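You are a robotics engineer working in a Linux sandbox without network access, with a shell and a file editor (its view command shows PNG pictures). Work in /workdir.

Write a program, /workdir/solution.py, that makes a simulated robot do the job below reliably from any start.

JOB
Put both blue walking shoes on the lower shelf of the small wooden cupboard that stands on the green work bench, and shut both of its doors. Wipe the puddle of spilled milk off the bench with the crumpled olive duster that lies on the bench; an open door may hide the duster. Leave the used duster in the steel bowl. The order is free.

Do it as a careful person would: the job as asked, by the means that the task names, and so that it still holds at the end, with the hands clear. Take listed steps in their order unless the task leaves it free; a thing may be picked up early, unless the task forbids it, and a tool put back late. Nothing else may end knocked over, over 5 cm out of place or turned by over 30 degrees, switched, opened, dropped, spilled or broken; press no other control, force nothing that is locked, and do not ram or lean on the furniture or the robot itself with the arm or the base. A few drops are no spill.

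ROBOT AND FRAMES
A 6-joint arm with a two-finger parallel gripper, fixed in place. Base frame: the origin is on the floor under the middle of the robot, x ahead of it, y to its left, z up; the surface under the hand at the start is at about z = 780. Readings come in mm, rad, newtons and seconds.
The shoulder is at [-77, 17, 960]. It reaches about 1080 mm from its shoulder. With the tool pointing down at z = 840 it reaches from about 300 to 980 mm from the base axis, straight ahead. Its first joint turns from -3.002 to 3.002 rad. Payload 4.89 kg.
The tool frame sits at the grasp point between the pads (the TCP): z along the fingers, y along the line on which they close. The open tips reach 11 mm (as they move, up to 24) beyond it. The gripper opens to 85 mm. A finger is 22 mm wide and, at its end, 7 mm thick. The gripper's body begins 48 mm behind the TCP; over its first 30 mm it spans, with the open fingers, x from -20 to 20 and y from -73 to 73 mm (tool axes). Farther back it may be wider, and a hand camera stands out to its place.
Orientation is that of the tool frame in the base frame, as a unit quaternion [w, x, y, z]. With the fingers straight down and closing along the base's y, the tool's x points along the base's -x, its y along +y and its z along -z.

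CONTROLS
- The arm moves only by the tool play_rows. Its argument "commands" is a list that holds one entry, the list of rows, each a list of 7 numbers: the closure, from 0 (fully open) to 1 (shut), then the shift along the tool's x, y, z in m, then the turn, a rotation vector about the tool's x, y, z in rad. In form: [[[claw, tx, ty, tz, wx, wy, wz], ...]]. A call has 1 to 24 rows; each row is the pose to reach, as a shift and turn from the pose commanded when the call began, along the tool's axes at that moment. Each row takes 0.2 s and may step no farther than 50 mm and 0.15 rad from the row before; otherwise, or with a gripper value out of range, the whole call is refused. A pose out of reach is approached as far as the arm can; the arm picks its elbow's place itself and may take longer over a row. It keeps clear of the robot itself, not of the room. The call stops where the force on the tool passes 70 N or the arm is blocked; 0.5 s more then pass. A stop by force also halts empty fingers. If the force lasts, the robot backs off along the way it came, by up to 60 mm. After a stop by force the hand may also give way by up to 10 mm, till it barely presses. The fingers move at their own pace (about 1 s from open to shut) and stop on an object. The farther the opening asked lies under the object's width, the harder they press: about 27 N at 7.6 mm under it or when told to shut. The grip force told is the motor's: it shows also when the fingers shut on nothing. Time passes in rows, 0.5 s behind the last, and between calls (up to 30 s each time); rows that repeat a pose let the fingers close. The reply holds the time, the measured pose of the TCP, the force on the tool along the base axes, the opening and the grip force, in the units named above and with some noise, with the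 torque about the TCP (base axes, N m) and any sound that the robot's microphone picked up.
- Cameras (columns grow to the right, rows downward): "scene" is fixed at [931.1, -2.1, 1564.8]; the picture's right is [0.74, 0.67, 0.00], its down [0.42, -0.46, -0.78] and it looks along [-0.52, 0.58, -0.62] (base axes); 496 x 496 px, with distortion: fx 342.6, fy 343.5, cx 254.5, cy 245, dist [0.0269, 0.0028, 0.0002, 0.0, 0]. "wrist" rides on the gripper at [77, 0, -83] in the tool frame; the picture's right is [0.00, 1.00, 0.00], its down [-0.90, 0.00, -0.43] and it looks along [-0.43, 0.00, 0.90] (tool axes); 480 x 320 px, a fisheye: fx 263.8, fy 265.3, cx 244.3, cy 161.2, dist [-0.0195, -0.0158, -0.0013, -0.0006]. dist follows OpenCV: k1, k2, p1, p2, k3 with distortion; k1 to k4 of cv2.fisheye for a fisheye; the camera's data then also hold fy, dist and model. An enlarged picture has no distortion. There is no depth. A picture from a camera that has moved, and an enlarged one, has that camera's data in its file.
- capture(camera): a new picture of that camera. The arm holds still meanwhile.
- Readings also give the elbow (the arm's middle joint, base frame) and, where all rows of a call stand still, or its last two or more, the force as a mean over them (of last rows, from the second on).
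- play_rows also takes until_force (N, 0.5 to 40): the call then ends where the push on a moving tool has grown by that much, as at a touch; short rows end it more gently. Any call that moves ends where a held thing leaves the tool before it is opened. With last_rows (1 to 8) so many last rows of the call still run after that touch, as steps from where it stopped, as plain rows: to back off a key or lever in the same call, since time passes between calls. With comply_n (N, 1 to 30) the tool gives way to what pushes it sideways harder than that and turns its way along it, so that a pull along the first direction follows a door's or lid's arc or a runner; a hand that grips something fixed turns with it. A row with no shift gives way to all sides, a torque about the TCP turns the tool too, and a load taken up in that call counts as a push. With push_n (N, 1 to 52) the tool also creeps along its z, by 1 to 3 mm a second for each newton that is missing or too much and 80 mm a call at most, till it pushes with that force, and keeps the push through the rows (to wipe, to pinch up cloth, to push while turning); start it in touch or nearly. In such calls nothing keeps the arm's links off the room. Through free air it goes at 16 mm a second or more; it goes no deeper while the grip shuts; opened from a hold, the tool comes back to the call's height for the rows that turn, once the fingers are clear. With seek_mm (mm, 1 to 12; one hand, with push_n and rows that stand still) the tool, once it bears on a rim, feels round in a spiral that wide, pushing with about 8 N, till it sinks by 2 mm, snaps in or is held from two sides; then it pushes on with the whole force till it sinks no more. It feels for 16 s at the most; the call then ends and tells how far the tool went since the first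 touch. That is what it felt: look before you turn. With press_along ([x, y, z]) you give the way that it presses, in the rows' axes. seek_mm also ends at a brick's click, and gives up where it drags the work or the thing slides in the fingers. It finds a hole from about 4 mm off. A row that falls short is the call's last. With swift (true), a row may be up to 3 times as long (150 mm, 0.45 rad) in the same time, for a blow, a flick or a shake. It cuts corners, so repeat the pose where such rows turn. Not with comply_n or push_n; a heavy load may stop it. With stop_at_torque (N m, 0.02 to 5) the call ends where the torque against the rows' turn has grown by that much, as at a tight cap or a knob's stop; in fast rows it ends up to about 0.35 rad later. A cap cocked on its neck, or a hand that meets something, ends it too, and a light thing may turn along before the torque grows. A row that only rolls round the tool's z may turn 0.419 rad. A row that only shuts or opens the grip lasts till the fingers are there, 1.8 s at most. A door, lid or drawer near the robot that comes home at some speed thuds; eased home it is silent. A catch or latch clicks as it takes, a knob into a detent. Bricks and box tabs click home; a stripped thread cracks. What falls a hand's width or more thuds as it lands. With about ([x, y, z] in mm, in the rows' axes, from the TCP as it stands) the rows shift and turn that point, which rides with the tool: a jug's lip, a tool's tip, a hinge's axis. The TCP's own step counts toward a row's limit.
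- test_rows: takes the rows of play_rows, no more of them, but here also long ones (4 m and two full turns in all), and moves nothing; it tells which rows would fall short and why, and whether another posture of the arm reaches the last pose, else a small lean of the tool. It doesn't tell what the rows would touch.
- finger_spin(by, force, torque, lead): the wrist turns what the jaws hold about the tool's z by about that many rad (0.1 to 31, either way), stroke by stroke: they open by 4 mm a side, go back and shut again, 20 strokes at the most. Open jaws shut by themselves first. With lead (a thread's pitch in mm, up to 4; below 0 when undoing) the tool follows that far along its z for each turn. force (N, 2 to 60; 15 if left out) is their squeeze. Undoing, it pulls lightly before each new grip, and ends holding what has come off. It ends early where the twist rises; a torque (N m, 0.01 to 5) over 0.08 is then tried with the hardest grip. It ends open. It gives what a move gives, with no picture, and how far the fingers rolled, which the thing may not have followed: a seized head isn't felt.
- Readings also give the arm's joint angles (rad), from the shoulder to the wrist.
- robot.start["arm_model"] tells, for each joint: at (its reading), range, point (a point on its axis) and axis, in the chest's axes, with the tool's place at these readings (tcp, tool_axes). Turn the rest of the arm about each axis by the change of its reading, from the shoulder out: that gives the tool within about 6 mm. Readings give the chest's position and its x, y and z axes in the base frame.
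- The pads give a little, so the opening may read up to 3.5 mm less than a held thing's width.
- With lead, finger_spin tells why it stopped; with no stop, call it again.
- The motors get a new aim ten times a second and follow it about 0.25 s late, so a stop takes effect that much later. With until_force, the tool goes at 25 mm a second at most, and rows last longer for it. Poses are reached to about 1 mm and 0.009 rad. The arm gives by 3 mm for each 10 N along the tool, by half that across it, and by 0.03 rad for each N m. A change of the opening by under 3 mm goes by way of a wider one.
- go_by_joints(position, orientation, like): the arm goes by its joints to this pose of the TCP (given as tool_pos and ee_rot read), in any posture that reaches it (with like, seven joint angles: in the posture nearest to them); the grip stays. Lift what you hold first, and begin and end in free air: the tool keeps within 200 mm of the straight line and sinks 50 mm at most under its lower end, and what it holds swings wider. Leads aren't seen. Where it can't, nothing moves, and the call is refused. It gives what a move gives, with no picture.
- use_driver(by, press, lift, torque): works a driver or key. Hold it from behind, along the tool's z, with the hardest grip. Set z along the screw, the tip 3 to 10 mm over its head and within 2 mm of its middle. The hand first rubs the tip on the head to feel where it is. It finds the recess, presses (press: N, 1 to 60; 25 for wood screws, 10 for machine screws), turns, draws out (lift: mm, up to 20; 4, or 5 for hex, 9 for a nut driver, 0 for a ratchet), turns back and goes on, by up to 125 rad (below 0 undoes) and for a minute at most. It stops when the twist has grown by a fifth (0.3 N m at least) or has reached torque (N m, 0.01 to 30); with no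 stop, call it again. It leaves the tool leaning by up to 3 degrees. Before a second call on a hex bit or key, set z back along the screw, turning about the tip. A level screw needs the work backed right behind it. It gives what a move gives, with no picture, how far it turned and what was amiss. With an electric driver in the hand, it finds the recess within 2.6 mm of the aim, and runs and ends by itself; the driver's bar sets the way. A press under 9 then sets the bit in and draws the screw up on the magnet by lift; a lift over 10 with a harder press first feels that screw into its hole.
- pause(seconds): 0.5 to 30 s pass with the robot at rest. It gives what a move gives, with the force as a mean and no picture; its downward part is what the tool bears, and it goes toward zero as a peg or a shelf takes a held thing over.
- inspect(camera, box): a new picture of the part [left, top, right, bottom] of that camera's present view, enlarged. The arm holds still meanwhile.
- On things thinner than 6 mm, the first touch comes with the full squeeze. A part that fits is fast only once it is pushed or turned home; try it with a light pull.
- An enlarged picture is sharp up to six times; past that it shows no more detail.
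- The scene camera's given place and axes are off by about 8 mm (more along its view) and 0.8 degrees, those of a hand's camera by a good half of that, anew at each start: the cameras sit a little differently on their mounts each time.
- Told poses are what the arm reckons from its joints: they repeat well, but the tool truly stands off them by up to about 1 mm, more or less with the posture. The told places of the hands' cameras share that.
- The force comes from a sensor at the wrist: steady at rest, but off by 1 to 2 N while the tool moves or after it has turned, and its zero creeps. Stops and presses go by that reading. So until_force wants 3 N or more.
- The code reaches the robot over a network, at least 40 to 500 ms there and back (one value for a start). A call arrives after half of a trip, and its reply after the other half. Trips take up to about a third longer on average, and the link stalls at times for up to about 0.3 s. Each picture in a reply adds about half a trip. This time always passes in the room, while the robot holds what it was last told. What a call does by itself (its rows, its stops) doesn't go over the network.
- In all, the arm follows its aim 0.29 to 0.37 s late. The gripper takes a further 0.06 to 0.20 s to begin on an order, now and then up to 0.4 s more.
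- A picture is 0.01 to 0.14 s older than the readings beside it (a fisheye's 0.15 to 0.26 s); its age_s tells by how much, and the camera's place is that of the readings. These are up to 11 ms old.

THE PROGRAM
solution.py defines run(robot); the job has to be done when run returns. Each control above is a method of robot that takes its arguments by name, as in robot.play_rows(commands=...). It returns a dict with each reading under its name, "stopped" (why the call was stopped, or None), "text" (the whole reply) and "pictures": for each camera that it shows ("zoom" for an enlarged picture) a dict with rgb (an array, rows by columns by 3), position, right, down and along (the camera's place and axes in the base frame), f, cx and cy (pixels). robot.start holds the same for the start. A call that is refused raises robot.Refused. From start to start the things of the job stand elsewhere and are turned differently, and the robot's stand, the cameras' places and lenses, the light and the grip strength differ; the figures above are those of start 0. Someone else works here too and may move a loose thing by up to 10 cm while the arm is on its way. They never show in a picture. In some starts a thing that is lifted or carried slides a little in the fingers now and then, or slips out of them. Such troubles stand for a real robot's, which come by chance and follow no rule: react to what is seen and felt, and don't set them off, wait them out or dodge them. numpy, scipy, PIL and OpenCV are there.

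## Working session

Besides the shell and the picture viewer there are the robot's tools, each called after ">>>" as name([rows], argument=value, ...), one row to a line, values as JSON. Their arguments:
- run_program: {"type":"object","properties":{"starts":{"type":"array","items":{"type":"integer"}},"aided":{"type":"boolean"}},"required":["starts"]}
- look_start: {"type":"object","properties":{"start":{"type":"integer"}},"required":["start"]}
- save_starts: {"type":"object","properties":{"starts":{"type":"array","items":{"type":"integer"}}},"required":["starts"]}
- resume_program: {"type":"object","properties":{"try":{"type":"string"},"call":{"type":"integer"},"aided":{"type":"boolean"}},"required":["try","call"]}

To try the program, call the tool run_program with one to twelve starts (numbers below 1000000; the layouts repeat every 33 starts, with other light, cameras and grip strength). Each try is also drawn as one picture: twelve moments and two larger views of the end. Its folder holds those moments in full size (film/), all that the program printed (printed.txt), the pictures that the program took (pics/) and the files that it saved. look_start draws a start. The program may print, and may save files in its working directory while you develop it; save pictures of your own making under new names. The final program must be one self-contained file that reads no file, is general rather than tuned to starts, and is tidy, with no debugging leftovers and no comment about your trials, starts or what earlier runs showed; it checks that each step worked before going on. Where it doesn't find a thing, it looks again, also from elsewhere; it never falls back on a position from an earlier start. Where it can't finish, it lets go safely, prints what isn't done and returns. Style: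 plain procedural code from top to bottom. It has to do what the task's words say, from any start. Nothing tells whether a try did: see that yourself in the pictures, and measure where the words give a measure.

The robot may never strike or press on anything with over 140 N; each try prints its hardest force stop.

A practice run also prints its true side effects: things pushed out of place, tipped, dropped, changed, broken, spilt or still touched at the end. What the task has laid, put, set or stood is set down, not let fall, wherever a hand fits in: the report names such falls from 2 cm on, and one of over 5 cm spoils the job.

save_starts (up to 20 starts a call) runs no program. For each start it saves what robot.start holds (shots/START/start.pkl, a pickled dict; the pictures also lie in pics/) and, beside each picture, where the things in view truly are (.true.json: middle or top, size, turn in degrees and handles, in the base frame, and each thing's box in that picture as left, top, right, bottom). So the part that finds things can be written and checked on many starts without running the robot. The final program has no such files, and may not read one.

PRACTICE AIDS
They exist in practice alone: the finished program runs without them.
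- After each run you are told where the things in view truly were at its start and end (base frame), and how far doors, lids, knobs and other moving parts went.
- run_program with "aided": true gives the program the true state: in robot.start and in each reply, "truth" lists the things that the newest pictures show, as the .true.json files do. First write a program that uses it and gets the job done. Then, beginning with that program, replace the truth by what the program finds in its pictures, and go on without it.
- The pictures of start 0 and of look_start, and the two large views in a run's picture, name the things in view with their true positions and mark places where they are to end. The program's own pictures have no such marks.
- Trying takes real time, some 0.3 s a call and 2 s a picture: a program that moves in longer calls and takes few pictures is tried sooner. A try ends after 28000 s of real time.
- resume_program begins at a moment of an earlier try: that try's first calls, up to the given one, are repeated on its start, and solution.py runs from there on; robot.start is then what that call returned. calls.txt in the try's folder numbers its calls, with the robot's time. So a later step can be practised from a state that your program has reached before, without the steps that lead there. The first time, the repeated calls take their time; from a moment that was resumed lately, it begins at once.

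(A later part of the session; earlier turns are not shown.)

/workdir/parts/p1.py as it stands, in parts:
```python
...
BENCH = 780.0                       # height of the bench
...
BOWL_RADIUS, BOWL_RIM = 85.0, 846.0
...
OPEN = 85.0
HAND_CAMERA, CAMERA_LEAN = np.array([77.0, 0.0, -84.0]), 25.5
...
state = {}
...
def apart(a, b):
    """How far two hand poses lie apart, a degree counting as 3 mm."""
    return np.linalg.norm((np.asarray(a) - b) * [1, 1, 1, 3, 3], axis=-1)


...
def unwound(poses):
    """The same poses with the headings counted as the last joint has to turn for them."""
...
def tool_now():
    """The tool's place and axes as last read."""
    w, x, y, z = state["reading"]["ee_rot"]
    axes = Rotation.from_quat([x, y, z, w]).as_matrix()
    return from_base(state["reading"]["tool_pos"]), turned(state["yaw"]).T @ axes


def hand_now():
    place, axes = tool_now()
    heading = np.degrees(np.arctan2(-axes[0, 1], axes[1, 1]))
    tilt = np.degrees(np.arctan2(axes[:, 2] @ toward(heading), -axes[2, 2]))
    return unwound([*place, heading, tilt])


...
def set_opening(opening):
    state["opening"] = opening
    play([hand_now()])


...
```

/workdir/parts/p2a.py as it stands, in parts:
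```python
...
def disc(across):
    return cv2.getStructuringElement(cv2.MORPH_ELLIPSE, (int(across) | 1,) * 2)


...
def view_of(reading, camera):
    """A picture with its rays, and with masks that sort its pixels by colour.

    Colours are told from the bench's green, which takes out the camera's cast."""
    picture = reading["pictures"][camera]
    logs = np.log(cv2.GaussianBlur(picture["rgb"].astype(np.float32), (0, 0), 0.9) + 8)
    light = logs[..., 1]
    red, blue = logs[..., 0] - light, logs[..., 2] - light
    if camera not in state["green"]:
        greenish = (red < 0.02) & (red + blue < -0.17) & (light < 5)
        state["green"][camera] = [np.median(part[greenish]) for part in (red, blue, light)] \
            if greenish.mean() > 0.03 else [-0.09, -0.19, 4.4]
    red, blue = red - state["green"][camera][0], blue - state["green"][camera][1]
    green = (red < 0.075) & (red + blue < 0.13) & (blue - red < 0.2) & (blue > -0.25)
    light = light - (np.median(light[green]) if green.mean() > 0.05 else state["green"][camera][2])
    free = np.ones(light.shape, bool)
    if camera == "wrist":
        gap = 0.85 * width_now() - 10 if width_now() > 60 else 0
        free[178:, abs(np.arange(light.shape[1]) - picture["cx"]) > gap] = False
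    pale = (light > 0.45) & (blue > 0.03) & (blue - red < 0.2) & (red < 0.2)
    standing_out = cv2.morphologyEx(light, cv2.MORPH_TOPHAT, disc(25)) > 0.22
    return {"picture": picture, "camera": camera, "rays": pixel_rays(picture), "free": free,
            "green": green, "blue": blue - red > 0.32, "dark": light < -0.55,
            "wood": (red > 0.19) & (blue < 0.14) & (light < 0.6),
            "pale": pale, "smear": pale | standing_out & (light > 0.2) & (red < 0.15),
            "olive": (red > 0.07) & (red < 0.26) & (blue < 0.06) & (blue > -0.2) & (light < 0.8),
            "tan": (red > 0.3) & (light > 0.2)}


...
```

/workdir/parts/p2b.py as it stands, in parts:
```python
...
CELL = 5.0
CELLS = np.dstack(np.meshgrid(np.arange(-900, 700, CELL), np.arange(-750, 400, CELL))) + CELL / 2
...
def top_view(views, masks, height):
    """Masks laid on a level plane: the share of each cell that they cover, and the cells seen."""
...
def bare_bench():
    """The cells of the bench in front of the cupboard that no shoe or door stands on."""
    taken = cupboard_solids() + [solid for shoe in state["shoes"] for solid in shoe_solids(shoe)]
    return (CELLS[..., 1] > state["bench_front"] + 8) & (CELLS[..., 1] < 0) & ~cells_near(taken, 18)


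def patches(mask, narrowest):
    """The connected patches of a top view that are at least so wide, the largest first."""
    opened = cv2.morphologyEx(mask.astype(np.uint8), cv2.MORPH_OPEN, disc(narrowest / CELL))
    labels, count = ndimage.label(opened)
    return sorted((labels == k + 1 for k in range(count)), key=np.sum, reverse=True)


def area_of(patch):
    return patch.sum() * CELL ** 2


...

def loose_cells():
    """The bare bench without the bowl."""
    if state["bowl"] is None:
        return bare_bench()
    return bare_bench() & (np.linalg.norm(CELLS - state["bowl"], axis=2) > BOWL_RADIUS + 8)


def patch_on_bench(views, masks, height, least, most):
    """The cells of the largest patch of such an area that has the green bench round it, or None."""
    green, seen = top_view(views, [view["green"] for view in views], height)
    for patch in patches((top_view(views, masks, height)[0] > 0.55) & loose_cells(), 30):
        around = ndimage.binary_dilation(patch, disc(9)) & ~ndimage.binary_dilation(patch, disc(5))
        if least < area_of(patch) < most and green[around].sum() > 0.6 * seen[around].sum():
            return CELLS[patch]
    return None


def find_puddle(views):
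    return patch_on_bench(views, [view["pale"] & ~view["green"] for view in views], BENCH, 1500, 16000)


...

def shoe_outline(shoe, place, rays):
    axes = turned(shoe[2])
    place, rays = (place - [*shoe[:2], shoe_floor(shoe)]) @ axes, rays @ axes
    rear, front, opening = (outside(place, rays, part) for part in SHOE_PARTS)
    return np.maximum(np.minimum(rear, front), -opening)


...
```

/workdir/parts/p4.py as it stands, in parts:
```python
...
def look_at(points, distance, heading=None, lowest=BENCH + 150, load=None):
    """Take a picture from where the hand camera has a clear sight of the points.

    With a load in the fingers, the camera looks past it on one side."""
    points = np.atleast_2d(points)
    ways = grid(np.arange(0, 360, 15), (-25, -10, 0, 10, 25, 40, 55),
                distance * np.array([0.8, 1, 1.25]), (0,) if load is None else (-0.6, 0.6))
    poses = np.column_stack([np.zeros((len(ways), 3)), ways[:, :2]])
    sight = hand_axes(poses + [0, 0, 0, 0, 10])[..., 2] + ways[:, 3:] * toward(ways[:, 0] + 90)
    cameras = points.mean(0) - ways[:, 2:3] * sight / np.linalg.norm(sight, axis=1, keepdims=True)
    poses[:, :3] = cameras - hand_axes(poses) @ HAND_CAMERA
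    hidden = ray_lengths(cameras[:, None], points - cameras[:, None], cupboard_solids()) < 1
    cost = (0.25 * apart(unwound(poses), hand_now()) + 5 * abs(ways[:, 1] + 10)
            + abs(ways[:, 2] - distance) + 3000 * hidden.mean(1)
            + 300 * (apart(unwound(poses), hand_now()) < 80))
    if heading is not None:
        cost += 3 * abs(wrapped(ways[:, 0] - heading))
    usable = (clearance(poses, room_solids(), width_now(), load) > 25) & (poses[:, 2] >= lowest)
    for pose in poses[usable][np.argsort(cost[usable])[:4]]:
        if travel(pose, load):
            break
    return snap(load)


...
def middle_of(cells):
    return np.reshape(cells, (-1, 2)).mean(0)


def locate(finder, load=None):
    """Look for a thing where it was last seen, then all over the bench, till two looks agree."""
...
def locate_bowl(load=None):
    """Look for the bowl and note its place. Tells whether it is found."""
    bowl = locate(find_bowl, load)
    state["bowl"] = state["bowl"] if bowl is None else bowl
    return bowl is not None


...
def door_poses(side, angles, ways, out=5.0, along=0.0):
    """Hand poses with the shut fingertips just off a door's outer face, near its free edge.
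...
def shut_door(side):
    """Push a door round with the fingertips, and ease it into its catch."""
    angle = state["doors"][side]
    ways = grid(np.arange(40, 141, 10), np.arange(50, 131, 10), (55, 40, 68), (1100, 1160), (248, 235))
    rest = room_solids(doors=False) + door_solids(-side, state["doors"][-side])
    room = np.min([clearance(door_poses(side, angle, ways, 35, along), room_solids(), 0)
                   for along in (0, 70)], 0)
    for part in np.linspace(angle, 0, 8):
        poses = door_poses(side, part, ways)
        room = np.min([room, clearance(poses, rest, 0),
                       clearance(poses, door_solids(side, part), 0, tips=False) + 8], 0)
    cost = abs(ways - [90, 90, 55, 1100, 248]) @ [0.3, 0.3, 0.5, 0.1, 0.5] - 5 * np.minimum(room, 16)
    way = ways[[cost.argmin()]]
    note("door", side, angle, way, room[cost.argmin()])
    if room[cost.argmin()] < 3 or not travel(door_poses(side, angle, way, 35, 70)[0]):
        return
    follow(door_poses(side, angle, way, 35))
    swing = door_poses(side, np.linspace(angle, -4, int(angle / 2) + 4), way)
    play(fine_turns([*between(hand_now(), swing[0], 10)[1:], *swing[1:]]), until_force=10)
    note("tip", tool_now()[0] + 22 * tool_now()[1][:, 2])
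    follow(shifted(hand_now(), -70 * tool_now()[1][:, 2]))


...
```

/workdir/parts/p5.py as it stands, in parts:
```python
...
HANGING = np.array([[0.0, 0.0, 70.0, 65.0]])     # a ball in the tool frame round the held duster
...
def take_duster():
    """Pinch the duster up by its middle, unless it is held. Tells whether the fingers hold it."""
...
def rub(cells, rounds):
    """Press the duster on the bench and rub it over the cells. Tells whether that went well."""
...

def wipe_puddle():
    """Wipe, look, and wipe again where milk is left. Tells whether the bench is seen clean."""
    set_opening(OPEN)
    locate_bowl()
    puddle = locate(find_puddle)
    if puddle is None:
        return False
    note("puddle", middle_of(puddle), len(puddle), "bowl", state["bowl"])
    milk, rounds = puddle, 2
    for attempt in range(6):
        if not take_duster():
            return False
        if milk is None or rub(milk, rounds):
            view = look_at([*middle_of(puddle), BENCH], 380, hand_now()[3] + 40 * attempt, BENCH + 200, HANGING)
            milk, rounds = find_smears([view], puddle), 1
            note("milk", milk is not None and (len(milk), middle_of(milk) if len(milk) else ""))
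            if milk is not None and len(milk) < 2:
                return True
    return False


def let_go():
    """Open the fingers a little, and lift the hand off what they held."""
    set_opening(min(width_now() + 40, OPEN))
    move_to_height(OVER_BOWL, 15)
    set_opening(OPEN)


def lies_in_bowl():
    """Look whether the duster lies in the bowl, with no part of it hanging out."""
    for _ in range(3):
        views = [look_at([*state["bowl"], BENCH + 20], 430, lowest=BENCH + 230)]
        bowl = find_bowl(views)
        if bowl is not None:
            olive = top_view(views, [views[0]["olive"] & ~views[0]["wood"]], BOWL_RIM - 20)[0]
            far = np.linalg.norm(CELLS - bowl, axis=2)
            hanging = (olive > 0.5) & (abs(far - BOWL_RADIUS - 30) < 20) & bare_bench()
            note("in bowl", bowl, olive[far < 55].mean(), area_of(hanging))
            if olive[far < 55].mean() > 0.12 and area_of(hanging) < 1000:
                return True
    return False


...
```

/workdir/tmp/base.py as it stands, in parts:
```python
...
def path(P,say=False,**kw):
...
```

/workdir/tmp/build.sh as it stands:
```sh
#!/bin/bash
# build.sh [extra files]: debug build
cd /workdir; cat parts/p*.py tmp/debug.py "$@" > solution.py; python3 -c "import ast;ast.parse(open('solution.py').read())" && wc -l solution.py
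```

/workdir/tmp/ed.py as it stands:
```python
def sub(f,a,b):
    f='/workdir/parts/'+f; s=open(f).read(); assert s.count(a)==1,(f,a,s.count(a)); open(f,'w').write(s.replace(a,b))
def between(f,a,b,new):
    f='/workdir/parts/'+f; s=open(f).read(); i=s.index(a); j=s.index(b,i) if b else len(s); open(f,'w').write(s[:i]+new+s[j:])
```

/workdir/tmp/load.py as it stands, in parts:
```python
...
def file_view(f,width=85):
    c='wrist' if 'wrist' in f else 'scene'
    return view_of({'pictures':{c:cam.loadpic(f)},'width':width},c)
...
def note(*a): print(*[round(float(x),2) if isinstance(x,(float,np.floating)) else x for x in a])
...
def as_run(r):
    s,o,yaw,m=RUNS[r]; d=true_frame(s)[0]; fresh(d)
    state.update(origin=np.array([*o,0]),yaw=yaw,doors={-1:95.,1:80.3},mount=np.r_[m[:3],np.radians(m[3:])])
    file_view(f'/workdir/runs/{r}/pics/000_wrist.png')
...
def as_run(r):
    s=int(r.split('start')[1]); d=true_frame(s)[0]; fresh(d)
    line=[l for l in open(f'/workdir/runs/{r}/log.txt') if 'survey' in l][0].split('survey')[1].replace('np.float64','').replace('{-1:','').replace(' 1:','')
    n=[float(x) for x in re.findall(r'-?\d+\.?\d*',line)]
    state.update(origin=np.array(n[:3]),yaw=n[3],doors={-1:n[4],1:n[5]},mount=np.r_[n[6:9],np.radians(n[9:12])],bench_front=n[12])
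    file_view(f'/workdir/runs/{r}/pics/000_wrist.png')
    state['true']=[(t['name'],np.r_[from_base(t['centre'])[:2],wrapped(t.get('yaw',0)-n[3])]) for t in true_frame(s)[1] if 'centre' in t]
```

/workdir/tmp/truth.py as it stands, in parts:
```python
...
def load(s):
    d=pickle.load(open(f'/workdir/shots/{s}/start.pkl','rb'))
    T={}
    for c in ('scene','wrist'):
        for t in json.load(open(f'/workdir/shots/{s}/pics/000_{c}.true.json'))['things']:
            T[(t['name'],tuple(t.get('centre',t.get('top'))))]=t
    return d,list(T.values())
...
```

```bash
cd /workdir && cat > tmp/e.py <<'E'
exec(open('/workdir/tmp/ed.py').read())
sub('p2a.py','''            "green": green, "blue"''','''            "light": light, "green": green, "blue"''')
E
python3 tmp/e.py; cat tmp/ed.py; cat > tmp/t8.py <<'E'
exec(open('/workdir/tmp/load.py').read())
import os
rows=[]
for r in sorted(os.listdir('/workdir/runs')):
    if not r.startswith('013'): continue
    as_run(r)
    log=open(f'/workdir/runs/{r}/log.txt').read()
    m=re.search(r'puddle \[(.*?)\] \d+ bowl \[(.*?)\]',log); p=np.array(m[1].split(),float); state['bowl']=np.array(m[2].split(),float)
    state['doors']={-1:0.,1:0.}
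    for f in sorted(glob.glob(f'/workdir/runs/{r}/pics/*_wrist.png')):
        v=file_view(f); c=find_puddle([v])
        if c is not None:
            d=np.linalg.norm(c.mean(0)-p)
            patch=np.zeros(CELLS.shape[:2],bool); ij=((c-CELLS[0,0])/CELL).round().astype(int); patch[ij[:,1],ij[:,0]]=1
            L,seen=top_view([v],[v['light']],BENCH)
            inner=ndimage.binary_erosion(patch,disc(3))&seen
            ring=ndimage.binary_dilation(patch,disc(9))&~ndimage.binary_dilation(patch,disc(5))&seen
            rows.append((d<15,r[9:],os.path.basename(f)[:3],int(d),len(c),np.median(L[inner]),np.percentile(L[inner],80)-np.percentile(L[inner],30),np.median(L[ring])))
ok=np.array([x[5:] for x in rows if x[0]]); np.set_printoptions(precision=2)
print(len(ok),np.percentile(ok,[0,5,50,95,100],axis=0))
for x in rows:
    if not x[0] or x[6]>0.08 or x[7]>0.15: print(*x[:5],np.array(x[5:]))
E
python3 tmp/t8.py
```

```text
def sub(f,a,b):
    f='/workdir/parts/'+f; s=open(f).read(); assert s.count(a)==1,(f,a,s.count(a)); open(f,'w').write(s.replace(a,b))
def between(f,a,b,new):
    f='/workdir/parts/'+f; s=open(f).read(); i=s.index(a); j=s.index(b,i) if b else len(s); open(f,'w').write(s[:i]+new+s[j:])
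78 [[ 0.68  0.01 -0.1 ]
 [ 0.7   0.01 -0.06]
 [ 0.78  0.02  0.08]
 [ 0.86  0.03  0.21]
 [ 1.02  0.06  0.54]]
True 1 155 2 232 [0.76 0.02 0.16]
False 1 183 113 257 [0.75 0.21 0.28]
False 1 201 505 508 [0.9  0.28 0.3 ]
False 1 211 648 148 [0.7  0.23 0.27]
True 15 000 13 173 [0.85 0.03 0.31]
True 15 020 5 280 [0.89 0.04 0.21]
False 15 157 28 415 [0.71 0.09 0.14]
False 15 208 541 503 [0.86 0.29 0.37]
False 15 211 481 589 [0.9  0.28 0.35]
False 15 221 637 196 [0.75 0.16 0.34]
True 16 000 2 253 [0.83 0.04 0.16]
False 16 005 433 386 [0.95 0.32 0.54]
True 16 100 2 251 [0.85 0.03 0.17]
True 16 126 1 294 [1.02 0.06 0.54]
False 20 005 421 529 [1.1  0.38 0.57]
False 20 068 48 497 [0.79 0.26 0.08]
False 20 104 364 521 [1.12 0.38 0.51]
False 20 115 368 513 [1.   0.36 0.38]
False 20 126 368 532 [0.96 0.38 0.34]
True 24 000 3 253 [0.82 0.03 0.16]
False 24 005 27 70 [0.86 0.03 0.16]
False 24 020 126 303 [0.84 0.33 0.41]
False 24 049 197 86 [0.76 0.14 0.36]
True 24 071 3 248 [0.85 0.02 0.16]
True 24 085 3 248 [0.86 0.02 0.16]
False 24 089 162 151 [0.97 0.15 0.52]
True 24 136 4 245 [0.78 0.02 0.16]
False 24 170 372 468 [1.08 0.36 0.51]
False 24 190 375 431 [0.98 0.33 0.42]
True 30 000 8 198 [0.9  0.02 0.32]
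False 30 021 106 381 [0.7  0.23 0.38]
False 30 030 100 349 [1.06 0.26 0.57]
True 30 051 0 226 [0.79 0.02 0.2 ]
True 30 066 1 232 [0.8  0.02 0.2 ]
True 30 080 1 232 [0.8  0.02 0.21]
False 30 194 656 72 [0.64 0.13 0.37]
True 31 145 3 236 [0.79 0.02 0.15]
True 8 049 1 228 [0.82 0.01 0.18]
True 8 064 1 230 [0.82 0.02 0.18]
False 8 068 166 547 [0.93 0.16 0.44]
False 8 092 125 359 [0.76 0.25 0.41]
False 8 156 43 456 [0.76 0.08 0.12]
False 8 160 44 180 [0.8  0.14 0.08]
True 8 163 2 233 [0.79 0.02 0.2 ]
False 8 204 612 265 [0.8  0.18 0.29]
```

```bash
cd /workdir && cat > tmp/e.py <<'E'
exec(open('/workdir/tmp/ed.py').read())
between('p2b.py','def patch_on_bench(','def shoe_outline','''def patches_on_bench(views, masks, height, least, most):
    """The patches of such an area that have the green bench round them, the largest first."""
    green, seen = top_view(views, [view["green"] for view in views], height)
    found = []
    for patch in patches((top_view(views, masks, height)[0] > 0.55) & loose_cells(), 30):
        around = ndimage.binary_dilation(patch, disc(9)) & ~ndimage.binary_dilation(patch, disc(5))
        if least < area_of(patch) < most and green[around].sum() > 0.6 * seen[around].sum():
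            found.append(patch)
    return found


def find_puddle(views):
    """The cells of a pale patch that is evenly bright, as a lamp's glint is not; or None."""
    light = top_view(views, [view["light"] for view in views], BENCH)[0]
    masks = [view["pale"] & ~view["green"] for view in views]
    for patch in patches_on_bench(views, masks, BENCH, 1500, 16000):
        low, high = np.percentile(light[ndimage.binary_erosion(patch, disc(3))], (30, 80))
        if high - low < 0.08:
            return CELLS[patch]
    return None


def find_duster(views):
    """The cells of the largest olive patch, or None."""
    masks = [view["olive"] & ~view["wood"] for view in views]
    found = patches_on_bench(views, masks, BENCH + 25, 5000, 60000)
    return CELLS[found[0]] if found else None


''')
sub('p4.py','''    cost = (0.25 * apart(unwound(poses), hand_now()) + 5 * abs(ways[:, 1] + 10)
            + abs(ways[:, 2] - distance) + 3000 * hidden.mean(1)
            + 300 * (apart(unwound(poses), hand_now()) < 80))
''','''    place, axes = tool_now()
    same_sight = np.linalg.norm((cameras - place - axes @ HAND_CAMERA)[:, :2], axis=1) < 110
    cost = (0.25 * apart(unwound(poses), hand_now()) + 5 * abs(ways[:, 1] + 10)
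            + abs(ways[:, 2] - distance) + 3000 * hidden.mean(1) + 300 * same_sight)
''')
sub('p4.py','''    """Take a picture from where the hand camera has a clear sight of the points.
''','''    """Take a picture from a new place where the hand camera has a clear sight of the points.
''')
sub('p4.py','''    swing = door_poses(side, np.linspace(angle, -4, int(angle / 2) + 4), way)
''','''    swing = door_poses(side, np.r_[np.arange(angle, 4, -2.0), np.arange(4, -4, -0.4)], way)
''')
between('p5.py','def wipe_puddle','def let_go','''def milk_left(puddle):
    """The cells round the puddle's place that no look shows clean; a lamp's glint moves on."""
    left = loose_cells(30) & (np.linalg.norm(CELLS - middle_of(puddle), axis=2) < 110)
    for _ in range(4):
        view = look_at([*middle_of(puddle), BENCH], 380, hand_now()[3] + 45, BENCH + 200, HANGING)
        milk, seen = top_view([view], [view["smear"]], BENCH)
        left &= ~seen | ndimage.binary_dilation(milk > 0.3)
        note("milk", left.sum(), (left & seen).sum(), middle_of(CELLS[left]) if left.any() else "")
        if area_of(left) < 150:
            return None
    return CELLS[left]


def wipe_puddle():
    """Wipe, look, and wipe again where milk is left. Tells whether the bench is seen clean."""
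    set_opening(OPEN)
    locate_bowl()
    puddle = locate(find_puddle)
    if puddle is None:
        return False
    note("puddle", middle_of(puddle), len(puddle), "bowl", state["bowl"])
    milk = puddle
    for _ in range(6):
        if not take_duster():
            return False
        if rub(milk, 2 if milk is puddle else 1):
            milk = milk_left(puddle)
            if milk is None:
                return True
    return False


''')
sub('p2b.py','''def loose_cells():
    """The bare bench without the bowl."""
    if state["bowl"] is None:
        return bare_bench()
    return bare_bench() & (np.linalg.norm(CELLS - state["bowl"], axis=2) > BOWL_RADIUS + 8)
''','''def loose_cells(margin=8.0):
    """The bare bench without the bowl."""
    if state["bowl"] is None:
        return bare_bench()
    return bare_bench() & (np.linalg.norm(CELLS - state["bowl"], axis=2) > BOWL_RADIUS + margin)
''')
sub('p5.py','''        if bowl is not None:
            olive =''','''        if bowl is not None:
            state["bowl"] = state["likely"][find_bowl] = bowl
            olive =''')
E
python3 tmp/e.py && bash tmp/build.sh; cat > tmp/t8.py <<'E'
exec(open('/workdir/tmp/load.py').read())
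import os
for r in sorted(os.listdir('/workdir/runs')):
    if not r.startswith('013'): continue
    as_run(r)
    log=open(f'/workdir/runs/{r}/log.txt').read()
    m=re.search(r'puddle \[(.*?)\] \d+ bowl \[(.*?)\]',log); p=np.array(m[1].split(),float); state['bowl']=np.array(m[2].split(),float)
    fs=sorted(glob.glob(f'/workdir/runs/{r}/pics/*_wrist.png'))
    c=find_puddle([file_view(f) for f in fs[:5]]); out=['survey',c is not None and (len(c),c.mean(0))]
    state['doors']={-1:0.,1:0.}
    for f in fs:
        v=file_view(f); c=find_puddle([v])
        if c is not None:
            d=np.linalg.norm(c.mean(0)-p)
            out.append(f"{os.path.basename(f)[:3]}:{'ok' if d<15 else 'X%d'%d}")
    print(r,*out)
E
python3 tmp/t8.py
```

```text
1536 solution.py
013_start1 survey (221, array([-235.2, -382.3])) 000:ok 009:ok 013:ok 027:ok 045:ok 148:ok 155:ok
013_start15 survey (239, array([-242.1, -381.6])) 000:ok 008:ok 012:ok 020:ok 042:ok 046:ok 072:ok 086:ok 149:ok 153:ok 160:ok
013_start16 survey (241, array([-242.7, -380.3])) 000:ok 008:ok 012:ok 023:ok 047:ok 071:ok 085:ok 089:ok 097:ok 100:ok 126:ok 180:ok 183:ok 187:ok 190:ok
013_start20 survey (240, array([-240.8, -379.4])) 000:ok 009:ok 013:ok 021:ok 048:ok 063:ok 130:ok 134:ok 141:ok
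013_start24 survey (247, array([-239.9, -381.4])) 000:ok 005:X27 009:ok 013:ok 020:ok 045:ok 071:ok 085:ok 111:ok 136:ok 194:ok 197:ok 205:ok
013_start30 survey (223, array([-239.5, -380.8])) 000:ok 009:ok 013:ok 021:ok 030:ok 051:ok 066:ok 080:ok 144:ok 149:ok 152:ok
013_start31 survey (220, array([-242.5, -382. ])) 000:ok 009:ok 013:ok 021:ok 025:ok 030:ok 134:ok 137:ok 145:ok
013_start8 survey (223, array([-240.5, -383. ])) 009:ok 013:ok 049:ok 064:ok 149:ok 152:ok 163:ok
```

>>> run_program(starts=[68,69,70,71,72,73,75,76,77,79,80,83])

```text
start 68: the program ran to its end; ended at 390 s after 152 calls; force stops 0; side effects: none; picture: runs/014_start68/film.png
truly, at the start (base frame, mm): walking shoe middle [392.0, -671.0, 819.0], turned 140.0 degrees; small cupboard lower shelf top [668.0, -923.0, 798.0], turned -135.0 degrees; walking shoe middle [58.0, -715.0, 819.0], turned 48.0 degrees; left small cupboard door middle [633.0, -489.0, 1002.0], turned to 95.0 degrees (shut 0.0, open 112.0); right small cupboard door middle [260.0, -864.0, 1002.0], turned to 80.0 degrees (shut 0.0, open 112.0); olive duster middle [700.0, -369.0, 793.0], its own corners [[788.0, -369.0, 781.0], [689.0, -300.0, 782.0], [639.0, -349.0, 782.0], [720.0, -439.0, 782.0]], 36% lying open; steel water bowl middle [601.0, -58.0, 813.0], turned 53.0 degrees
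truly, at the end (base frame, mm): left small cupboard door middle [624.0, -682.0, 1002.0], turned to -0.0 degrees (shut 0.0, open 112.0); right small cupboard door middle [428.0, -879.0, 1002.0], turned to -0.0 degrees (shut 0.0, open 112.0); olive duster middle [608.0, -55.0, 803.0], its own corners [[577.0, -39.0, 795.0], [600.0, -65.0, 788.0], [630.0, -84.0, 795.0], [593.0, 3.0, 801.0]], 22% lying open; steel water bowl middle [601.0, -58.0, 813.0], turned 53.0 degrees
truly, parts that move: left small cupboard door turns from 0 (shut) to 112 (open) degrees: 95 at the start, -0 to 95 on the way, -0 at the end; right small cupboard door turns from 0 (shut) to 112 (open) degrees: 80 at the start, 0 to 80 on the way, -0 at the end; right bench drawer slides from 0 (shut) to 330 (open) mm: 0 at the start, 0 to 0 on the way, 0 at the end; middle bench drawer slides from 0 (shut) to 330 (open) mm: 0 at the start, 0 to 0 on the way, 0 at the end; surface cleaner bottle trigger turns from 0 (shut) to 20 (open) degrees: -0 at the start, -0 to -0 on the way, -0 at the end; left bench drawer slides from 0 (shut) to 330 (open) mm: 0 at the start, 0 to 0 on the way, 0 at the end

start 69: the program ran to its end; ended at 380 s after 150 calls; force stops 0; side effects: none; picture: runs/014_start69/film.png
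truly, at the start (base frame, mm): walking shoe middle [585.0, -29.0, 819.0], turned -22.0 degrees; small cupboard lower shelf top [1125.0, -80.0, 798.0], turned -90.0 degrees; walking shoe middle [537.0, -319.0, 819.0], turned -22.0 degrees; left small cupboard door middle [794.0, 201.0, 1002.0], turned to 95.0 degrees (shut 0.0, open 112.0); right small cupboard door middle [795.0, -328.0, 1002.0], turned to 80.0 degrees (shut 0.0, open 112.0); olive duster middle [756.0, 334.0, 793.0], its own corners [[818.0, 396.0, 781.0], [699.0, 375.0, 782.0], [699.0, 304.0, 782.0], [820.0, 298.0, 782.0]], 36% lying open; steel water bowl middle [453.0, 424.0, 813.0], turned -79.0 degrees
truly, at the end (base frame, mm): left small cupboard door middle [924.0, 59.0, 1002.0], turned to -0.0 degrees (shut 0.0, open 112.0); right small cupboard door middle [924.0, -219.0, 1002.0], turned to -0.0 degrees (shut 0.0, open 112.0); olive duster middle [466.0, 426.0, 803.0], its own corners [[437.0, 478.0, 797.0], [472.0, 421.0, 789.0], [467.0, 380.0, 790.0], [500.0, 463.0, 814.0]], 21% lying open; steel water bowl middle [453.0, 424.0, 813.0], turned -79.0 degrees; tie of the olive duster middle [491.0, 453.0, 799.0]; school shoe middle [769.0, 585.0, 815.0], turned 4.0 degrees
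truly, parts that move: left small cupboard door turns from 0 (shut) to 112 (open) degrees: 95 at the start, -0 to 95 on the way, -0 at the end; right small cupboard door turns from 0 (shut) to 112 (open) degrees: 80 at the start, -0 to 80 on the way, -0 at the end; middle bench drawer slides from 0 (shut) to 330 (open) mm: 0 at the start, 0 to 0 on the way, 0 at the end; right bench drawer slides from 0 (shut) to 330 (open) mm: 0 at the start, 0 to 0 on the way, 0 at the end; surface cleaner bottle trigger turns from 0 (shut) to 20 (open) degrees: -0 at the start, -0 to -0 on the way, -0 at the end

start 70: the program ran to its end; ended at 405 s after 155 calls; force stops 0; side effects: none; picture: runs/014_start70/film.png
truly, at the start (base frame, mm): walking shoe middle [718.0, -69.0, 819.0], turned -160.0 degrees; small cupboard lower shelf top [1206.0, 315.0, 798.0], turned -45.0 degrees; walking shoe middle [1009.0, -22.0, 819.0], turned -26.0 degrees; left small cupboard door middle [772.0, 279.0, 1002.0], turned to 95.0 degrees (shut 0.0, open 112.0); right small cupboard door middle [1147.0, -94.0, 1002.0], turned to 80.0 degrees (shut 0.0, open 112.0); olive duster middle [652.0, 347.0, 793.0], its own corners [[652.0, 434.0, 781.0], [583.0, 335.0, 782.0], [632.0, 285.0, 782.0], [722.0, 367.0, 782.0]], 36% lying open; steel water bowl middle [372.0, 243.0, 813.0], turned 107.0 degrees
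truly, at the end (base frame, mm): left small cupboard door middle [965.0, 271.0, 1002.0], turned to -0.0 degrees (shut 0.0, open 112.0); right small cupboard door middle [1162.0, 74.0, 1002.0], turned to -0.0 degrees (shut 0.0, open 112.0); olive duster middle [378.0, 235.0, 804.0], its own corners [[381.0, 258.0, 788.0], [400.0, 196.0, 796.0], [387.0, 200.0, 795.0], [387.0, 285.0, 789.0]], 22% lying open; steel water bowl middle [372.0, 243.0, 813.0], turned 107.0 degrees; tie of the olive duster middle [356.0, 291.0, 799.0]; school shoe middle [563.0, 457.0, 815.0], turned 49.0 degrees; school shoe middle [484.0, 533.0, 815.0], turned 49.0 degrees
truly, parts that move: left small cupboard door turns from 0 (shut) to 112 (open) degrees: 95 at the start, -0 to 95 on the way, -0 at the end; right small cupboard door turns from 0 (shut) to 112 (open) degrees: 80 at the start, 0 to 80 on the way, -0 at the end; right bench drawer slides from 0 (shut) to 330 (open) mm: 0 at the start, 0 to 0 on the way, 0 at the end; middle bench drawer slides from 0 (shut) to 330 (open) mm: 0 at the start, 0 to 0 on the way, 0 at the end; left bench drawer slides from 0 (shut) to 330 (open) mm: 0 at the start, 0 to 0 on the way, 0 at the end

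start 71: the program ran to its end; ended at 466 s after 181 calls; force stops 0; side effects: none; picture: runs/014_start71/film.png
truly, at the start (base frame, mm): walking shoe middle [755.0, -34.0, 819.0], turned -113.0 degrees; small cupboard lower shelf top [1075.0, -130.0, 798.0], turned -90.0 degrees; walking shoe middle [420.0, -427.0, 819.0], turned -88.0 degrees; left small cupboard door middle [744.0, 152.0, 1002.0], turned to 95.0 degrees (shut 0.0, open 112.0); right small cupboard door middle [745.0, -378.0, 1002.0], turned to 80.0 degrees (shut 0.0, open 112.0); olive duster middle [706.0, 284.0, 793.0], its own corners [[768.0, 346.0, 781.0], [649.0, 325.0, 782.0], [649.0, 254.0, 782.0], [770.0, 248.0, 782.0]], 36% lying open; steel water bowl middle [447.0, 442.0, 813.0], turned -86.0 degrees
truly, at the end (base frame, mm): left small cupboard door middle [874.0, 9.0, 1002.0], turned to -0.0 degrees (shut 0.0, open 112.0); right small cupboard door middle [874.0, -269.0, 1002.0], turned to -0.0 degrees (shut 0.0, open 112.0); olive duster middle [448.0, 441.0, 803.0], its own corners [[463.0, 447.0, 788.0], [460.0, 408.0, 790.0], [415.0, 432.0, 788.0], [477.0, 479.0, 788.0]], 18% lying open; steel water bowl middle [447.0, 442.0, 813.0], turned -86.0 degrees; flat sandal middle [724.0, 687.0, 807.0], turned -12.0 degrees; school shoe middle [719.0, 535.0, 815.0], turned 4.0 degrees; flat sandal middle [757.0, 812.0, 807.0], turned -12.0 degrees
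truly, parts that move: left small cupboard door turns from 0 (shut) to 112 (open) degrees: 95 at the start, -0 to 95 on the way, -0 at the end; right small cupboard door turns from 0 (shut) to 112 (open) degrees: 80 at the start, -0 to 80 on the way, -0 at the end; middle bench drawer slides from 0 (shut) to 330 (open) mm: 0 at the start, 0 to 0 on the way, 0 at the end; surface cleaner bottle trigger turns from 0 (shut) to 20 (open) degrees: -0 at the start, -0 to -0 on the way, -0 at the end; right bench drawer slides from 0 (shut) to 330 (open) mm: 0 at the start, 0 to 0 on the way, 0 at the end

start 72: the program ran to its end; ended at 412 s after 166 calls; force stops 0; side effects: none; picture: runs/014_start72/film.png
truly, at the start (base frame, mm): walking shoe middle [608.0, -107.0, 819.0], turned -177.0 degrees; small cupboard lower shelf top [1075.0, -230.0, 798.0], turned -90.0 degrees; walking shoe middle [439.0, -319.0, 819.0], turned -23.0 degrees; left small cupboard door middle [744.0, 52.0, 1002.0], turned to 95.0 degrees (shut 0.0, open 112.0); right small cupboard door middle [745.0, -477.0, 1002.0], turned to 80.0 degrees (shut 0.0, open 112.0); olive duster middle [706.0, 184.0, 793.0], its own corners [[768.0, 246.0, 781.0], [649.0, 225.0, 782.0], [649.0, 155.0, 782.0], [770.0, 149.0, 782.0]], 36% lying open; steel water bowl middle [431.0, 359.0, 813.0], turned 49.0 degrees
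truly, at the end (base frame, mm): left small cupboard door middle [874.0, -91.0, 1002.0], turned to -0.0 degrees (shut 0.0, open 112.0); right small cupboard door middle [874.0, -369.0, 1002.0], turned to -0.0 degrees (shut 0.0, open 112.0); olive duster middle [423.0, 360.0, 804.0], its own corners [[456.0, 376.0, 788.0], [397.0, 365.0, 790.0], [424.0, 328.0, 788.0], [480.0, 378.0, 793.0]], 23% lying open; steel water bowl middle [431.0, 359.0, 813.0], turned 49.0 degrees; school shoe middle [721.0, 325.0, 815.0], turned 4.0 degrees; school shoe middle [719.0, 435.0, 815.0], turned 4.0 degrees; flat sandal middle [724.0, 587.0, 807.0], turned -12.0 degrees
truly, parts that move: left small cupboard door turns from 0 (shut) to 112 (open) degrees: 95 at the start, -0 to 95 on the way, -0 at the end; right small cupboard door turns from 0 (shut) to 112 (open) degrees: 80 at the start, 0 to 80 on the way, -0 at the end; surface cleaner bottle trigger turns from 0 (shut) to 20 (open) degrees: -0 at the start, -0 to -0 on the way, -0 at the end; right bench drawer slides from 0 (shut) to 330 (open) mm: 0 at the start, 0 to 0 on the way, 0 at the end; middle bench drawer slides from 0 (shut) to 330 (open) mm: 0 at the start, 0 to 0 on the way, 0 at the end

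start 73: the program ran to its end; ended at 385 s after 151 calls; force stops 0; side effects: none; picture: runs/014_start73/film.png
truly, at the start (base frame, mm): walking shoe middle [500.0, 537.0, 819.0], turned -106.0 degrees; small cupboard lower shelf top [852.0, 739.0, 798.0], turned -45.0 degrees; walking shoe middle [498.0, 177.0, 819.0], turned -9.0 degrees; left small cupboard door middle [419.0, 704.0, 1002.0], turned to 95.0 degrees (shut 0.0, open 112.0); right small cupboard door middle [794.0, 331.0, 1002.0], turned to 80.0 degrees (shut 0.0, open 112.0); olive duster middle [298.0, 771.0, 793.0], its own corners [[298.0, 858.0, 781.0], [230.0, 759.0, 782.0], [279.0, 709.0, 782.0], [369.0, 791.0, 782.0]], 36% lying open; steel water bowl middle [28.0, 710.0, 813.0], turned -5.0 degrees
truly, at the end (base frame, mm): left small cupboard door middle [611.0, 695.0, 1002.0], turned to -0.0 degrees (shut 0.0, open 112.0); right small cupboard door middle [808.0, 498.0, 1002.0], turned to -0.0 degrees (shut 0.0, open 112.0); olive duster middle [36.0, 708.0, 804.0], its own corners [[49.0, 719.0, 788.0], [19.0, 666.0, 788.0], [58.0, 683.0, 791.0], [31.0, 743.0, 790.0]], 21% lying open; steel water bowl middle [28.0, 710.0, 813.0], turned -5.0 degrees; school shoe middle [209.0, 881.0, 815.0], turned 49.0 degrees; school shoe middle [130.0, 957.0, 815.0], turned 49.0 degrees
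truly, parts that move: left small cupboard door turns from 0 (shut) to 112 (open) degrees: 95 at the start, -0 to 95 on the way, -0 at the end; right small cupboard door turns from 0 (shut) to 112 (open) degrees: 80 at the start, 0 to 80 on the way, -0 at the end; middle bench drawer slides from 0 (shut) to 330 (open) mm: 0 at the start, 0 to 0 on the way, 0 at the end; right bench drawer slides from 0 (shut) to 330 (open) mm: 0 at the start, 0 to 0 on the way, 0 at the end; surface cleaner bottle trigger turns from 0 (shut) to 20 (open) degrees: -0 at the start, -0 to -0 on the way, -0 at the end; left bench drawer slides from 0 (shut) to 330 (open) mm: 0 at the start, 0 to 0 on the way, 0 at the end

start 75: the program ran to its end; ended at 422 s after 157 calls; force stops 0; side effects: none; picture: runs/014_start75/film.png
truly, at the start (base frame, mm): walking shoe middle [750.0, 43.0, 819.0], turned 151.0 degrees; small cupboard lower shelf top [1125.0, -80.0, 798.0], turned -90.0 degrees; walking shoe middle [486.0, -326.0, 819.0], turned -53.0 degrees; left small cupboard door middle [794.0, 202.0, 1002.0], turned to 95.0 degrees (shut 0.0, open 112.0); right small cupboard door middle [795.0, -327.0, 1002.0], turned to 80.0 degrees (shut 0.0, open 112.0); olive duster middle [756.0, 334.0, 793.0], its own corners [[818.0, 396.0, 781.0], [699.0, 375.0, 782.0], [699.0, 305.0, 782.0], [820.0, 299.0, 782.0]], 36% lying open; steel water bowl middle [490.0, 384.0, 813.0], turned -26.0 degrees
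truly, at the end (base frame, mm): left small cupboard door middle [924.0, 59.0, 1002.0], turned to -0.0 degrees (shut 0.0, open 112.0); right small cupboard door middle [924.0, -219.0, 1002.0], turned to -0.0 degrees (shut 0.0, open 112.0); olive duster middle [492.0, 397.0, 804.0], its own corners [[443.0, 378.0, 790.0], [509.0, 376.0, 788.0], [525.0, 407.0, 788.0], [454.0, 403.0, 792.0]], 17% lying open; steel water bowl middle [490.0, 384.0, 813.0], turned -26.0 degrees
truly, parts that move: left small cupboard door turns from 0 (shut) to 112 (open) degrees: 95 at the start, -0 to 95 on the way, -0 at the end; right small cupboard door turns from 0 (shut) to 112 (open) degrees: 80 at the start, -0 to 80 on the way, -0 at the end; right bench drawer slides from 0 (shut) to 330 (open) mm: 0 at the start, 0 to 0 on the way, 0 at the end; middle bench drawer slides from 0 (shut) to 330 (open) mm: 0 at the start, 0 to 0 on the way, 0 at the end; surface cleaner bottle trigger turns from 0 (shut) to 20 (open) degrees: -0 at the start, -0 to -0 on the way, -0 at the end

start 76: the program ran to its end; ended at 500 s after 204 calls; force stops 0; side effects: none; picture: runs/014_start76/film.png
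truly, at the start (base frame, mm): walking shoe middle [516.0, 529.0, 819.0], turned -141.0 degrees; small cupboard lower shelf top [852.0, 739.0, 798.0], turned -45.0 degrees; walking shoe middle [641.0, 276.0, 819.0], turned -128.0 degrees; left small cupboard door middle [419.0, 704.0, 1002.0], turned to 95.0 degrees (shut 0.0, open 112.0); right small cupboard door middle [794.0, 331.0, 1002.0], turned to 80.0 degrees (shut 0.0, open 112.0); olive duster middle [298.0, 771.0, 793.0], its own corners [[298.0, 858.0, 781.0], [230.0, 759.0, 782.0], [279.0, 709.0, 782.0], [369.0, 791.0, 782.0]], 36% lying open; steel water bowl middle [52.0, 650.0, 813.0], turned -87.0 degrees
truly, at the end (base frame, mm): left small cupboard door middle [611.0, 695.0, 1002.0], turned to -0.0 degrees (shut 0.0, open 112.0); right small cupboard door middle [808.0, 498.0, 1002.0], turned to -0.0 degrees (shut 0.0, open 112.0); olive duster middle [54.0, 653.0, 804.0], its own corners [[7.0, 674.0, 792.0], [85.0, 664.0, 788.0], [63.0, 685.0, 790.0], [42.0, 616.0, 788.0]], 22% lying open; steel water bowl middle [52.0, 650.0, 813.0], turned -87.0 degrees
truly, parts that move: left small cupboard door turns from 0 (shut) to 112 (open) degrees: 95 at the start, -0 to 95 on the way, -0 at the end; right small cupboard door turns from 0 (shut) to 112 (open) degrees: 80 at the start, -0 to 90.3 on the way, -0 at the end; right bench drawer slides from 0 (shut) to 330 (open) mm: 0 at the start, 0 to 0 on the way, 0 at the end; middle bench drawer slides from 0 (shut) to 330 (open) mm: 0 at the start, 0 to 0 on the way, 0 at the end; surface cleaner bottle trigger turns from 0 (shut) to 20 (open) degrees: -0 at the start, -0 to -0 on the way, -0 at the end; left bench drawer slides from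 0 (shut) to 330 (open) mm: 0 at the start, 0 to 0 on the way, 0 at the end

start 77: the program ran to its end; ended at 409 s after 177 calls; force stops 0; side effects: none; picture: runs/014_start77/film.png
truly, at the start (base frame, mm): walking shoe middle [398.0, 626.0, 819.0], turned 73.0 degrees; small cupboard lower shelf top [781.0, 739.0, 798.0], turned -45.0 degrees; walking shoe middle [490.0, 331.0, 819.0], turned 114.0 degrees; left small cupboard door middle [348.0, 704.0, 1002.0], turned to 95.0 degrees (shut 0.0, open 112.0); right small cupboard door middle [723.0, 331.0, 1002.0], turned to 80.0 degrees (shut 0.0, open 112.0); olive duster middle [228.0, 771.0, 793.0], its own corners [[228.0, 858.0, 781.0], [159.0, 759.0, 782.0], [208.0, 709.0, 782.0], [298.0, 791.0, 782.0]], 36% lying open; steel water bowl middle [42.0, 653.0, 813.0], turned -32.0 degrees
truly, at the end (base frame, mm): left small cupboard door middle [541.0, 695.0, 1002.0], turned to -0.0 degrees (shut 0.0, open 112.0); right small cupboard door middle [737.0, 498.0, 1002.0], turned to -0.0 degrees (shut 0.0, open 112.0); olive duster middle [43.0, 652.0, 805.0], its own corners [[26.0, 684.0, 797.0], [52.0, 616.0, 788.0], [48.0, 620.0, 788.0], [63.0, 701.0, 793.0]], 22% lying open; steel water bowl middle [42.0, 653.0, 813.0], turned -32.0 degrees; yellow buffing cloth middle [822.0, 694.0, 1245.0], its own corners [[678.0, 697.0, 1241.0], [833.0, 539.0, 1242.0], [975.0, 713.0, 1241.0], [803.0, 848.0, 1241.0]], 83% lying open; sole brush middle [764.0, 156.0, 797.0], turned -25.0 degrees
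truly, parts that move: left small cupboard door turns from 0 (shut) to 112 (open) degrees: 95 at the start, -0 to 95 on the way, -0 at the end; right small cupboard door turns from 0 (shut) to 112 (open) degrees: 80 at the start, -0 to 80 on the way, -0 at the end; middle bench drawer slides from 0 (shut) to 330 (open) mm: 0 at the start, 0 to 0 on the way, 0 at the end; surface cleaner bottle trigger turns from 0 (shut) to 20 (open) degrees: -0 at the start, -0 to -0 on the way, -0 at the end; right bench drawer slides from 0 (shut) to 330 (open) mm: 0 at the start, 0 to 0 on the way, 0 at the end
Not done: leaving the duster in the bowl

start 79: the program ran to its end; ended at 372 s after 148 calls; force stops 0; side effects: none; picture: runs/014_start79/film.png
truly, at the start (base frame, mm): walking shoe middle [488.0, -620.0, 819.0], turned -33.0 degrees; small cupboard lower shelf top [668.0, -923.0, 798.0], turned -135.0 degrees; walking shoe middle [177.0, -473.0, 819.0], turned 16.0 degrees; left small cupboard door middle [633.0, -489.0, 1002.0], turned to 95.0 degrees (shut 0.0, open 112.0); right small cupboard door middle [260.0, -864.0, 1002.0], turned to 80.0 degrees (shut 0.0, open 112.0); olive duster middle [700.0, -369.0, 793.0], its own corners [[788.0, -369.0, 781.0], [689.0, -300.0, 782.0], [639.0, -349.0, 782.0], [720.0, -439.0, 782.0]], 36% lying open; steel water bowl middle [625.0, -51.0, 813.0], turned 106.0 degrees
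truly, at the end (base frame, mm): left small cupboard door middle [624.0, -682.0, 1002.0], turned to -0.0 degrees (shut 0.0, open 112.0); right small cupboard door middle [428.0, -879.0, 1002.0], turned to -0.0 degrees (shut 0.0, open 112.0); olive duster middle [620.0, -51.0, 805.0], its own corners [[660.0, -53.0, 788.0], [585.0, -58.0, 789.0], [601.0, -78.0, 788.0], [660.0, -39.0, 792.0]], 22% lying open; steel water bowl middle [625.0, -51.0, 813.0], turned 106.0 degrees; school shoe middle [887.0, -201.0, 815.0], turned -41.0 degrees; flat sandal middle [998.0, -96.0, 807.0], turned -57.0 degrees; school shoe middle [810.0, -280.0, 815.0], turned -41.0 degrees
truly, parts that move: left small cupboard door turns from 0 (shut) to 112 (open) degrees: 95 at the start, -0 to 95 on the way, -0 at the end; right small cupboard door turns from 0 (shut) to 112 (open) degrees: 80 at the start, -0 to 80 on the way, -0 at the end; middle bench drawer slides from 0 (shut) to 330 (open) mm: 0 at the start, 0 to 0 on the way, 0 at the end; right bench drawer slides from 0 (shut) to 330 (open) mm: 0 at the start, 0 to 0 on the way, 0 at the end; surface cleaner bottle trigger turns from 0 (shut) to 20 (open) degrees: -0 at the start, -0 to -0 on the way, -0 at the end; left bench drawer slides from 0 (shut) to 330 (open) mm: 0 at the start, 0 to 0 on the way, 0 at the end

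start 80: the program ran to its end; ended at 375 s after 145 calls; force stops 0; side effects: none; picture: runs/014_start80/film.png
truly, at the start (base frame, mm): walking shoe middle [527.0, -33.0, 819.0], turned 7.0 degrees; small cupboard lower shelf top [1125.0, -130.0, 798.0], turned -90.0 degrees; walking shoe middle [596.0, -282.0, 819.0], turned 25.0 degrees; left small cupboard door middle [794.0, 151.0, 1002.0], turned to 95.0 degrees (shut 0.0, open 112.0); right small cupboard door middle [795.0, -378.0, 1002.0], turned to 80.0 degrees (shut 0.0, open 112.0); olive duster middle [756.0, 284.0, 793.0], its own corners [[818.0, 346.0, 781.0], [699.0, 325.0, 782.0], [699.0, 254.0, 782.0], [820.0, 248.0, 782.0]], 36% lying open; steel water bowl middle [548.0, 497.0, 813.0], turned 176.0 degrees
truly, at the end (base frame, mm): left small cupboard door middle [924.0, 9.0, 1002.0], turned to -0.0 degrees (shut 0.0, open 112.0); right small cupboard door middle [924.0, -269.0, 1002.0], turned to -0.0 degrees (shut 0.0, open 112.0); olive duster middle [542.0, 489.0, 805.0], its own corners [[569.0, 501.0, 788.0], [510.0, 470.0, 789.0], [534.0, 462.0, 790.0], [588.0, 513.0, 788.0]], 24% lying open; steel water bowl middle [548.0, 497.0, 813.0], turned 176.0 degrees; school shoe middle [771.0, 425.0, 815.0], turned 4.0 degrees; school shoe middle [769.0, 535.0, 815.0], turned 4.0 degrees; dark shoe brush middle [930.0, 280.0, 799.0], turned -84.0 degrees; flat sandal middle [774.0, 687.0, 807.0], turned -12.0 degrees
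truly, parts that move: left small cupboard door turns from 0 (shut) to 112 (open) degrees: 95 at the start, -0 to 95 on the way, -0 at the end; right small cupboard door turns from 0 (shut) to 112 (open) degrees: 80 at the start, -0 to 80 on the way, -0 at the end; middle bench drawer slides from 0 (shut) to 330 (open) mm: 0 at the start, 0 to 0 on the way, 0 at the end; right bench drawer slides from 0 (shut) to 330 (open) mm: 0 at the start, 0 to 0 on the way, 0 at the end; surface cleaner bottle trigger turns from 0 (shut) to 20 (open) degrees: -0 at the start, -0 to -0 on the way, -0 at the end; left bench drawer slides from 0 (shut) to 330 (open) mm: 0 at the start, 0 to 0 on the way, 0 at the end

start 83: the program ran to its end; ended at 546 s after 194 calls; force stops 0; side effects: none; picture: runs/014_start83/film.png
truly, at the start (base frame, mm): walking shoe middle [433.0, 402.0, 819.0], turned -159.0 degrees; small cupboard lower shelf top [852.0, 739.0, 798.0], turned -45.0 degrees; walking shoe middle [556.0, 132.0, 819.0], turned -84.0 degrees; left small cupboard door middle [419.0, 704.0, 1002.0], turned to 95.0 degrees (shut 0.0, open 112.0); right small cupboard door middle [794.0, 331.0, 1002.0], turned to 80.0 degrees (shut 0.0, open 112.0); olive duster middle [298.0, 771.0, 793.0], its own corners [[298.0, 858.0, 781.0], [230.0, 759.0, 782.0], [279.0, 709.0, 782.0], [369.0, 791.0, 782.0]], 36% lying open; steel water bowl middle [43.0, 674.0, 813.0], turned -91.0 degrees
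truly, at the end (base frame, mm): left small cupboard door middle [611.0, 695.0, 1002.0], turned to -0.0 degrees (shut 0.0, open 112.0); right small cupboard door middle [808.0, 498.0, 1002.0], turned to -0.0 degrees (shut 0.0, open 112.0); olive duster middle [47.0, 673.0, 806.0], its own corners [[49.0, 695.0, 798.0], [51.0, 626.0, 788.0], [45.0, 649.0, 792.0], [54.0, 722.0, 791.0]], 21% lying open; steel water bowl middle [43.0, 674.0, 813.0], turned -91.0 degrees; school shoe middle [209.0, 881.0, 815.0], turned 49.0 degrees; school shoe middle [130.0, 957.0, 815.0], turned 49.0 degrees; dark shoe brush middle [424.0, 891.0, 799.0], turned -39.0 degrees
truly, parts that move: left small cupboard door turns from 0 (shut) to 112 (open) degrees: 95 at the start, -0 to 95 on the way, -0 at the end; right small cupboard door turns from 0 (shut) to 112 (open) degrees: 80 at the start, 0 to 80 on the way, -0 at the end; right bench drawer slides from 0 (shut) to 330 (open) mm: 0 at the start, 0 to 0 on the way, 0 at the end; middle bench drawer slides from 0 (shut) to 330 (open) mm: 0 at the start, 0 to 0 on the way, 0 at the end; surface cleaner bottle trigger turns from 0 (shut) to 20 (open) degrees: -0 at the start, -0 to -0 on the way, -0 at the end
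```

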